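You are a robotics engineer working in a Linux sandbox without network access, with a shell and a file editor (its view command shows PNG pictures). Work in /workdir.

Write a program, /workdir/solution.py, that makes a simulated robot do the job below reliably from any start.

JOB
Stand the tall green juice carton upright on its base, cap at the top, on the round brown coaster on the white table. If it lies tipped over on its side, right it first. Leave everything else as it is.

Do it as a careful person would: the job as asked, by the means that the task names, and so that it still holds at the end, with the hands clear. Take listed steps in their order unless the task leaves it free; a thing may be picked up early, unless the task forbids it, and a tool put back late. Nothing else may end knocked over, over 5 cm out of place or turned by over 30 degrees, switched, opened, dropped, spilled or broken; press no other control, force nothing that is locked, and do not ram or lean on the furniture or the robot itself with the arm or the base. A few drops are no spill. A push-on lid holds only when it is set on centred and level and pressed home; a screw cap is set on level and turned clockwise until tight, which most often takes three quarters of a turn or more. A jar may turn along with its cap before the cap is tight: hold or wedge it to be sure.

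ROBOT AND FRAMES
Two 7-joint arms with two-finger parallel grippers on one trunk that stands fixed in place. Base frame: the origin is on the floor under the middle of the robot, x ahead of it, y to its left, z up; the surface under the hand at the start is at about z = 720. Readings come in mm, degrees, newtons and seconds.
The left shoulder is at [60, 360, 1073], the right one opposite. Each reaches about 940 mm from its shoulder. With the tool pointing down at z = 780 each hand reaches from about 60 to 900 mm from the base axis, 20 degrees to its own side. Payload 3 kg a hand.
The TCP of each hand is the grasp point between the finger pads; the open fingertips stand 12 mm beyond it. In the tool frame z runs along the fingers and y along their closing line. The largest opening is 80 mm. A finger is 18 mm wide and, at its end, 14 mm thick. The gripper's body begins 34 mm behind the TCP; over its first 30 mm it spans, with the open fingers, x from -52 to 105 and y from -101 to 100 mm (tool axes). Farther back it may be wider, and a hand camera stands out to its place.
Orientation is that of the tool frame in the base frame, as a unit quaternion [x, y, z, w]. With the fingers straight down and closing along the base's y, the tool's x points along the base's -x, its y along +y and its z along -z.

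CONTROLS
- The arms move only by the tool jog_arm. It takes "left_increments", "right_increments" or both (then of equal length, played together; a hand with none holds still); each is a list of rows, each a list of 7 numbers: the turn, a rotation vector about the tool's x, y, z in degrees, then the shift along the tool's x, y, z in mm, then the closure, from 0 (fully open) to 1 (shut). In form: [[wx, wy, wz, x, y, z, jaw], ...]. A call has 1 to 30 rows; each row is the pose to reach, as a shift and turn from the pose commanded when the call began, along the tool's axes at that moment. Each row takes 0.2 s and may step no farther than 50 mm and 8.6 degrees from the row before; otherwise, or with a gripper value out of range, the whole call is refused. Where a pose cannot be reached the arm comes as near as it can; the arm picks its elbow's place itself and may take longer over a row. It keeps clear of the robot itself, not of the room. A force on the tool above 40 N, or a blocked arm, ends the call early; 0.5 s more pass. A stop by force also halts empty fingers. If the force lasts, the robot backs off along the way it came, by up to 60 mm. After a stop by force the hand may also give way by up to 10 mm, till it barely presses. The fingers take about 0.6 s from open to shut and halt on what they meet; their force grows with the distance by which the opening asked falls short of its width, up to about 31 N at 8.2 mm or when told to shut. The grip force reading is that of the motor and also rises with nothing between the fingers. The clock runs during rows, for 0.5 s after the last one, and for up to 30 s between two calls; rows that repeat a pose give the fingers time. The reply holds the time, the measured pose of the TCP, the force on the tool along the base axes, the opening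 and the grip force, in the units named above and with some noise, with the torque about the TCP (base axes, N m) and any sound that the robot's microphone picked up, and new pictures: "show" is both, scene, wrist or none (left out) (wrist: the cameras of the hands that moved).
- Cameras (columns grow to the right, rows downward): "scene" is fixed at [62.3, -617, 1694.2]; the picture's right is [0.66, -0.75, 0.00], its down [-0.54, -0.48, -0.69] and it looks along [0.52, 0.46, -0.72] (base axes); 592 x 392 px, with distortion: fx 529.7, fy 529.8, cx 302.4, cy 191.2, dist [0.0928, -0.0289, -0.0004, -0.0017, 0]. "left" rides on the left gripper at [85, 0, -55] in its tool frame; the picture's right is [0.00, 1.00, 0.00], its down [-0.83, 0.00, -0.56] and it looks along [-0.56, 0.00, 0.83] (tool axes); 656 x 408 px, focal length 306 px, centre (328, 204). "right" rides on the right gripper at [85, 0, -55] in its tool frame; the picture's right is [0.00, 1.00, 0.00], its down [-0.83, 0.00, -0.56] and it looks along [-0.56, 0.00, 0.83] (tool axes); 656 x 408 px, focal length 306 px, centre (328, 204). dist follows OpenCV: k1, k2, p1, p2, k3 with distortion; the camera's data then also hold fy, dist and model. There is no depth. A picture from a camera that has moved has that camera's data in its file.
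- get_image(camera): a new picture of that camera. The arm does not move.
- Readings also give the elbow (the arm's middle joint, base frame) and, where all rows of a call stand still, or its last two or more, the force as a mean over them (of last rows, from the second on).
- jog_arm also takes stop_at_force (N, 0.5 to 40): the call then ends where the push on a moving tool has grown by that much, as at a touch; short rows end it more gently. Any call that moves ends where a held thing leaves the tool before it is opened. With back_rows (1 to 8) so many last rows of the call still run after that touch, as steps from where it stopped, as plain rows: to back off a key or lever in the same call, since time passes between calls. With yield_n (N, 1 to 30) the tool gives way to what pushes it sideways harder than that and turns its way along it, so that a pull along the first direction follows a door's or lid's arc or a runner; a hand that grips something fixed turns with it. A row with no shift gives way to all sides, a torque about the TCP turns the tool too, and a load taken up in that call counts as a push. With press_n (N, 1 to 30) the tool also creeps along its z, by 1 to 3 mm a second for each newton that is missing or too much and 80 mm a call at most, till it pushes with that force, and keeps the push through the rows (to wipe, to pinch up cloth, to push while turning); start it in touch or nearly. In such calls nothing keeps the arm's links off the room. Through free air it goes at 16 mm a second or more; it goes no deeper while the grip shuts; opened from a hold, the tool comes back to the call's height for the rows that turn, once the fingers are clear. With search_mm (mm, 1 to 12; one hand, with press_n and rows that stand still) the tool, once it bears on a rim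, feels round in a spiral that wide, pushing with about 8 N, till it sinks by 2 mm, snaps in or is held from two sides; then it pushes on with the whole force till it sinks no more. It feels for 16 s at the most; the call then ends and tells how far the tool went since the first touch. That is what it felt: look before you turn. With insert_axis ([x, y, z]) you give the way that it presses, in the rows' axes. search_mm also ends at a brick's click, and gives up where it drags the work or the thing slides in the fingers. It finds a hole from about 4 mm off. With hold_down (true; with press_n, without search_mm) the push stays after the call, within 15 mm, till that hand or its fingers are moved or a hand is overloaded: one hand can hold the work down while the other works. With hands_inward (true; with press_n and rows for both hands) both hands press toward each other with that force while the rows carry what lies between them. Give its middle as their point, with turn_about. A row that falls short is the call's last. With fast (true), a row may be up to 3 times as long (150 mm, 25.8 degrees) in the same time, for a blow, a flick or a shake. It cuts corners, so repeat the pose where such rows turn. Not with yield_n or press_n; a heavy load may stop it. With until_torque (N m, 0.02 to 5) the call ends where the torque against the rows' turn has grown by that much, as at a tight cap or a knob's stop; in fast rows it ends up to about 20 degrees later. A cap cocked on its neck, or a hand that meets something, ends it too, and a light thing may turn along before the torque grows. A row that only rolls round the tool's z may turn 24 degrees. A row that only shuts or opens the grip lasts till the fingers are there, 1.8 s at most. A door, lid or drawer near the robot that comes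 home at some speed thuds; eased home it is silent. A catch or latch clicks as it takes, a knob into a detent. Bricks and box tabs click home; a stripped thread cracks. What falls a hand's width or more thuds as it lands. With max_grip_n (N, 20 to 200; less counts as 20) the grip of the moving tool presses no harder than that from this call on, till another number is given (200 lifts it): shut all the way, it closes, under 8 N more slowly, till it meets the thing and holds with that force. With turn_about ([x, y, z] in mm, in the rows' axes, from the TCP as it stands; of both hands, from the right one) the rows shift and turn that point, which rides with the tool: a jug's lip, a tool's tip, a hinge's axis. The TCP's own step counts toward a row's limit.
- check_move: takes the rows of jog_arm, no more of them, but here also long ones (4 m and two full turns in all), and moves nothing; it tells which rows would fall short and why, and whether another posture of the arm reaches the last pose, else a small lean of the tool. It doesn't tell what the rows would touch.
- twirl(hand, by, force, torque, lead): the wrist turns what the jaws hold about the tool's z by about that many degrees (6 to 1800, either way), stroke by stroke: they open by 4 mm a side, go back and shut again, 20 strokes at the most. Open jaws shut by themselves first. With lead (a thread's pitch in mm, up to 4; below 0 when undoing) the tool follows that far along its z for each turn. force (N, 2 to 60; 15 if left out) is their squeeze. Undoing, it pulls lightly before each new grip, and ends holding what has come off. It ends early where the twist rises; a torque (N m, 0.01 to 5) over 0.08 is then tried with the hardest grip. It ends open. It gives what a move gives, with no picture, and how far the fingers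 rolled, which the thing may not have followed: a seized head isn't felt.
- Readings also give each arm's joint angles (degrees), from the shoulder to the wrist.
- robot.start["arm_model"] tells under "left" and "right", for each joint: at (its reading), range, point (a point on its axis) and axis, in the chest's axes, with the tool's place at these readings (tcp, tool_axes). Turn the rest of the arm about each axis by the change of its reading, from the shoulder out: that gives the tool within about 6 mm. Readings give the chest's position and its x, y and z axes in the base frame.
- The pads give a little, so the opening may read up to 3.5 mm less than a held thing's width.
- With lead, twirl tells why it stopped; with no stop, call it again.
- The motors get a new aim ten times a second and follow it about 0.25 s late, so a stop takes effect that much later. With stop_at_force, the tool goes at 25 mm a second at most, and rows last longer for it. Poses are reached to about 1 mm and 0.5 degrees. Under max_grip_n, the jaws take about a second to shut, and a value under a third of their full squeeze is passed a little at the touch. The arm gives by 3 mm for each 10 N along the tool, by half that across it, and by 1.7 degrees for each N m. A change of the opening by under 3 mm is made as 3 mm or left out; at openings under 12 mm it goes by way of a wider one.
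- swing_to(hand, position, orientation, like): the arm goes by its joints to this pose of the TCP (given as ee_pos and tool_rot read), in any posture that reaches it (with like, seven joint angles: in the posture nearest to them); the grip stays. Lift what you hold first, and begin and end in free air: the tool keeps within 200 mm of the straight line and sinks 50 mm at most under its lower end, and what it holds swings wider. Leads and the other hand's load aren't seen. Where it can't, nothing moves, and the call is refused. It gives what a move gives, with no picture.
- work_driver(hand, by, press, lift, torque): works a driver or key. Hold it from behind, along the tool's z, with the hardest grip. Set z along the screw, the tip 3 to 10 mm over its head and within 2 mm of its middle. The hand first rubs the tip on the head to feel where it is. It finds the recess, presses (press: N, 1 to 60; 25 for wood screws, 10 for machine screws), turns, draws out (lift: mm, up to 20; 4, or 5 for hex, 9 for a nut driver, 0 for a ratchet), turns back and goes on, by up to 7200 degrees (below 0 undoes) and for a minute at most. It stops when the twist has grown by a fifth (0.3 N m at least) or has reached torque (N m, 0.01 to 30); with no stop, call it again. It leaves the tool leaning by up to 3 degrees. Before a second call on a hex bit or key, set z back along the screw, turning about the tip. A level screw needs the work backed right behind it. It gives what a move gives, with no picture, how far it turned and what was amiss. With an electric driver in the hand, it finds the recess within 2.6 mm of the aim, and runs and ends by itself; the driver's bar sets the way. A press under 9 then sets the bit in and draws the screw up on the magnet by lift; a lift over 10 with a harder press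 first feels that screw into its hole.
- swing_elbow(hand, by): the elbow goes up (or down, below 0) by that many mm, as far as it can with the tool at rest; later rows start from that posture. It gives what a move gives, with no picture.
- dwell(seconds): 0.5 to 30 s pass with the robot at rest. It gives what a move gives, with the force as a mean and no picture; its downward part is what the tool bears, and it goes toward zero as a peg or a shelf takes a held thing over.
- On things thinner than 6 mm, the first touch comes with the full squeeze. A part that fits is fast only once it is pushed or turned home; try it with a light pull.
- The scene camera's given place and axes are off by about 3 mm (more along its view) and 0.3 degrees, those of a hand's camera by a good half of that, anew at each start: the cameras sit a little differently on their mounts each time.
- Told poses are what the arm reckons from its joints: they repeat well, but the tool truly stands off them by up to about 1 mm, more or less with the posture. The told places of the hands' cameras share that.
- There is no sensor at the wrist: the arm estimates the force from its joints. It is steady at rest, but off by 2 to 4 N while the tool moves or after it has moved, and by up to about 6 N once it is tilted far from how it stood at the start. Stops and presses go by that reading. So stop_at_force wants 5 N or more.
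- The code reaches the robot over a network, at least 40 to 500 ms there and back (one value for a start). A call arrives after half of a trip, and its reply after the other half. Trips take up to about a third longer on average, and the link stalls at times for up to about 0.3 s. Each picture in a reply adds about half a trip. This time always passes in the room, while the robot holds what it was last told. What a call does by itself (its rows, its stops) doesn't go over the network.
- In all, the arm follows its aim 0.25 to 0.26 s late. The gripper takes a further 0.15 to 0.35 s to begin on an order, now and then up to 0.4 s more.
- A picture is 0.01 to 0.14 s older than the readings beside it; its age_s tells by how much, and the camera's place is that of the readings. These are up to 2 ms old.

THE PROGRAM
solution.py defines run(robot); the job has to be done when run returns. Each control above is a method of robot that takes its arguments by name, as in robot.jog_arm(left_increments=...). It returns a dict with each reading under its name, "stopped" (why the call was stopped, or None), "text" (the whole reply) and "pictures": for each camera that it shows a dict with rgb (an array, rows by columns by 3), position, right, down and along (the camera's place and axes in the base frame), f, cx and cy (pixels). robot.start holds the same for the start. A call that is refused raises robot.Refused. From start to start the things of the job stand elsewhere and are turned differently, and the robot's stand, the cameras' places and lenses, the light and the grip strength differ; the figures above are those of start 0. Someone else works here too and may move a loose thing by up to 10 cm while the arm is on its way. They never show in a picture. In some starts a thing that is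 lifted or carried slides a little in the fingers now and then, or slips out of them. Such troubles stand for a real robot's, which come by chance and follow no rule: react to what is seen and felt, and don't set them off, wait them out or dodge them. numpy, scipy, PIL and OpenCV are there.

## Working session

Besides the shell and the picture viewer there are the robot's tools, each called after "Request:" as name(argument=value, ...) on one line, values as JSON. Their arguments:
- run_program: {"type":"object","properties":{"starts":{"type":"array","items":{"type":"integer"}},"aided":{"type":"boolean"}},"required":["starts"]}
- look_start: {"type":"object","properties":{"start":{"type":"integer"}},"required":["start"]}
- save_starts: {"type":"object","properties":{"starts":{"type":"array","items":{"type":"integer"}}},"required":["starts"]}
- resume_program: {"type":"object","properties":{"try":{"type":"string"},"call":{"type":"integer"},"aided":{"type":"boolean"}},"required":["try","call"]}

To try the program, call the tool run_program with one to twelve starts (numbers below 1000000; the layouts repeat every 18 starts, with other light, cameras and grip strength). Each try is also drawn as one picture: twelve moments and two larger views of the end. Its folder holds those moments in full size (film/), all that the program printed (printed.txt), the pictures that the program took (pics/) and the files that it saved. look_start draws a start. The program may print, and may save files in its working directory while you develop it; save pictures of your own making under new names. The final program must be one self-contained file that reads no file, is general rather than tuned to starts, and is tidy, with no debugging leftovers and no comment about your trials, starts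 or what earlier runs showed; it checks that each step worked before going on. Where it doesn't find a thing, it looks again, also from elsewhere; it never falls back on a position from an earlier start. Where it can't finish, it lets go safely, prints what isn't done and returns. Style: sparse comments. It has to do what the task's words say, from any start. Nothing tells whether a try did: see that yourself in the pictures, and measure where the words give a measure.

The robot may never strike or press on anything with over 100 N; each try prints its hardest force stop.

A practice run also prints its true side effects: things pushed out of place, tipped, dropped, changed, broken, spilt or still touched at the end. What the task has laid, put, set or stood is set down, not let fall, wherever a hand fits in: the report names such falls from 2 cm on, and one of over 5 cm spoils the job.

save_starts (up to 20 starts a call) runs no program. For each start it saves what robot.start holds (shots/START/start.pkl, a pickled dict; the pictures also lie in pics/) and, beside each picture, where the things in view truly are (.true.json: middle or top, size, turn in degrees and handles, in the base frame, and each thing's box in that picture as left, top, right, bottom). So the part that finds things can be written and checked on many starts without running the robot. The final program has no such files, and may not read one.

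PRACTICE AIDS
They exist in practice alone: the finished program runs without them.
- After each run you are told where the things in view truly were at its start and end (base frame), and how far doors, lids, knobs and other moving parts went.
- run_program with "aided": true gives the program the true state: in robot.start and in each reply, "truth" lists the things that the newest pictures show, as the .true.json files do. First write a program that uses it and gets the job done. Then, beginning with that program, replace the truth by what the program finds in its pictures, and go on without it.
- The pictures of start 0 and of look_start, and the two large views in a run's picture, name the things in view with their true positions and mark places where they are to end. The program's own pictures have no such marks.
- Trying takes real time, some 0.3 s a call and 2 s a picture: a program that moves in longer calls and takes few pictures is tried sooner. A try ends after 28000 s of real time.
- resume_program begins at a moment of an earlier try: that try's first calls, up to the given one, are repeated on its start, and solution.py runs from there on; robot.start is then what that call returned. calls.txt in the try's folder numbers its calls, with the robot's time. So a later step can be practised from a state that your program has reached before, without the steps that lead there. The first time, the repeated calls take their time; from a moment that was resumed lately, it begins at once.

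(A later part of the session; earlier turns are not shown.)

View /workdir/dev/ends.png

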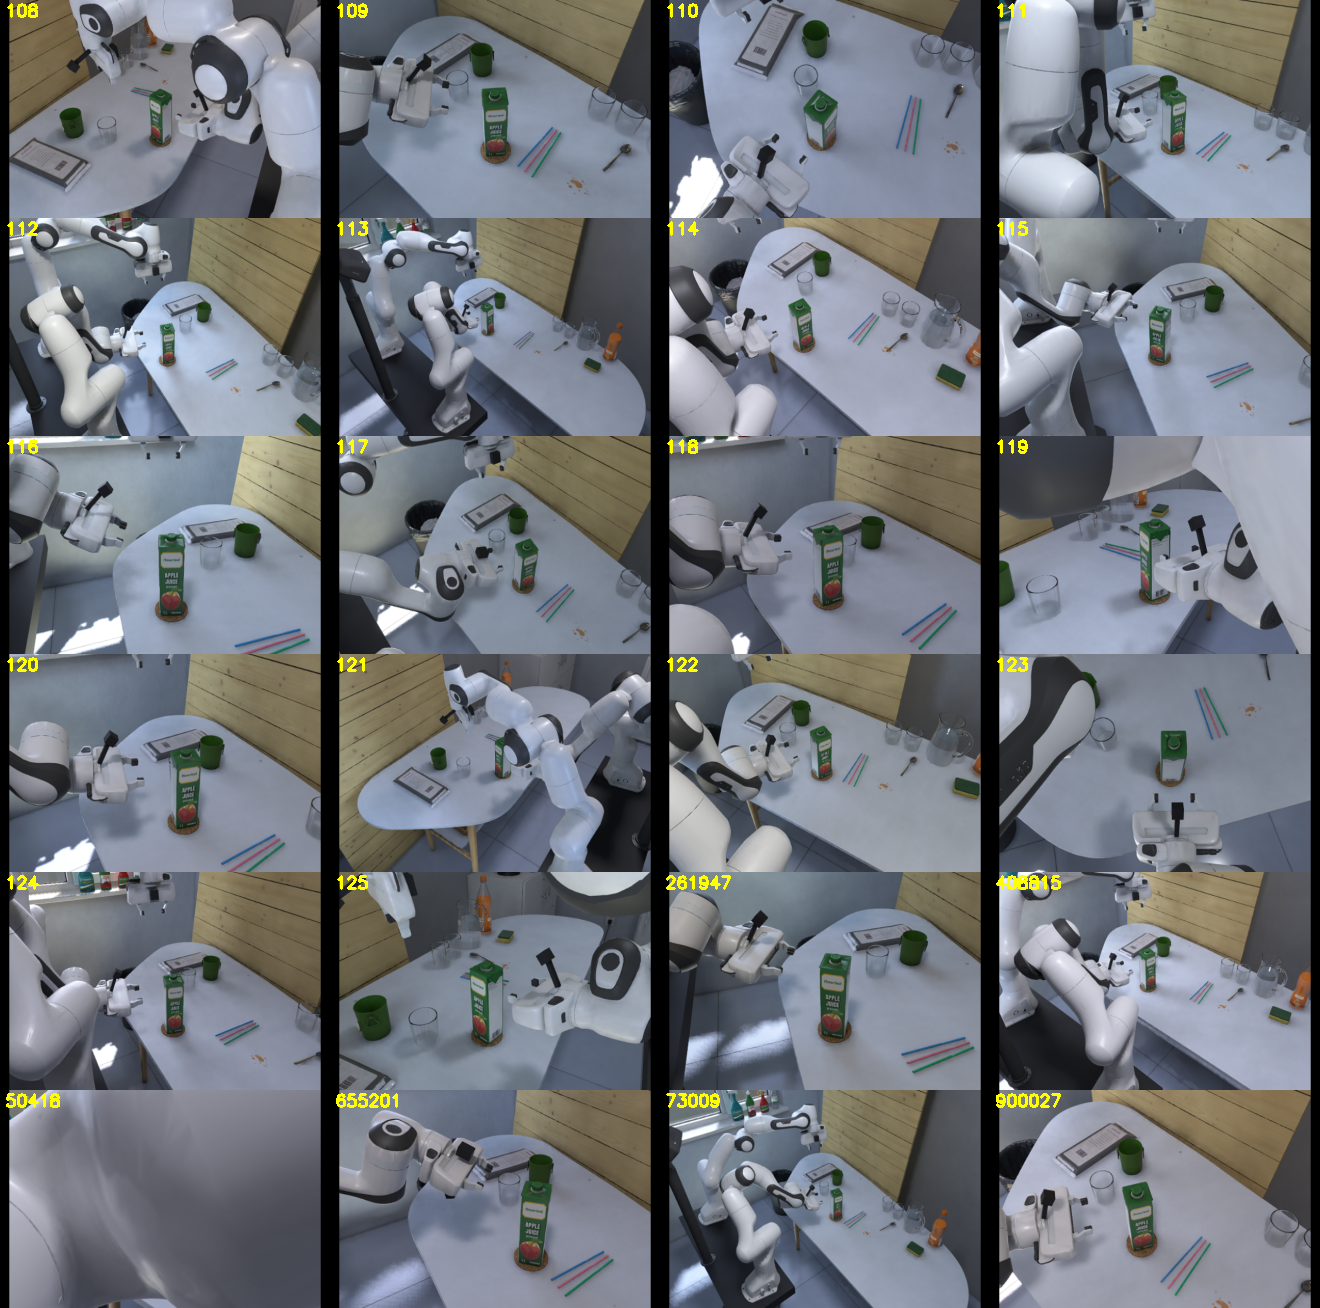

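View /workdir/runs/023_start50418/film.png

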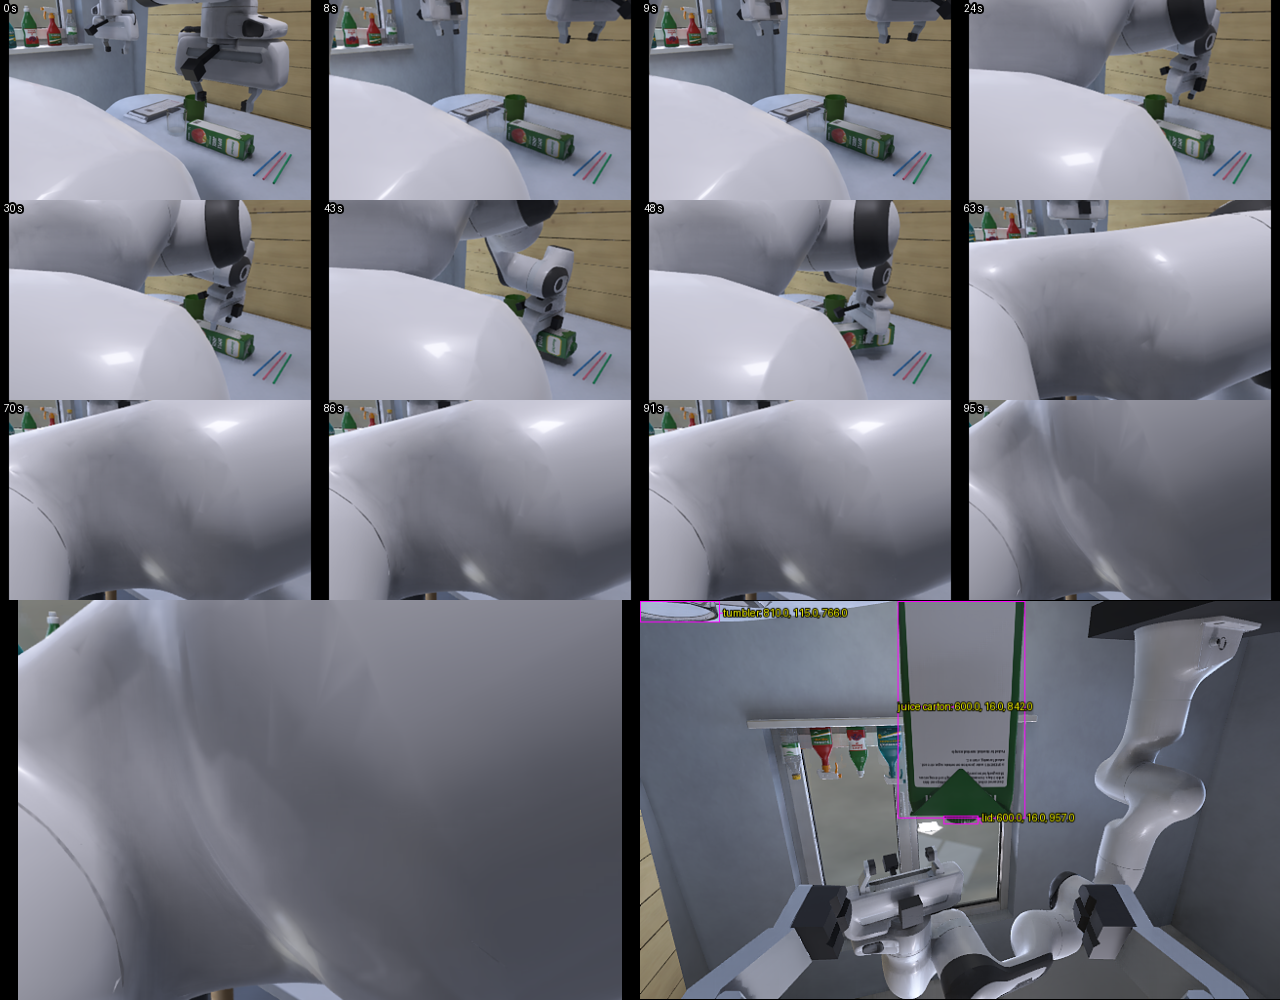

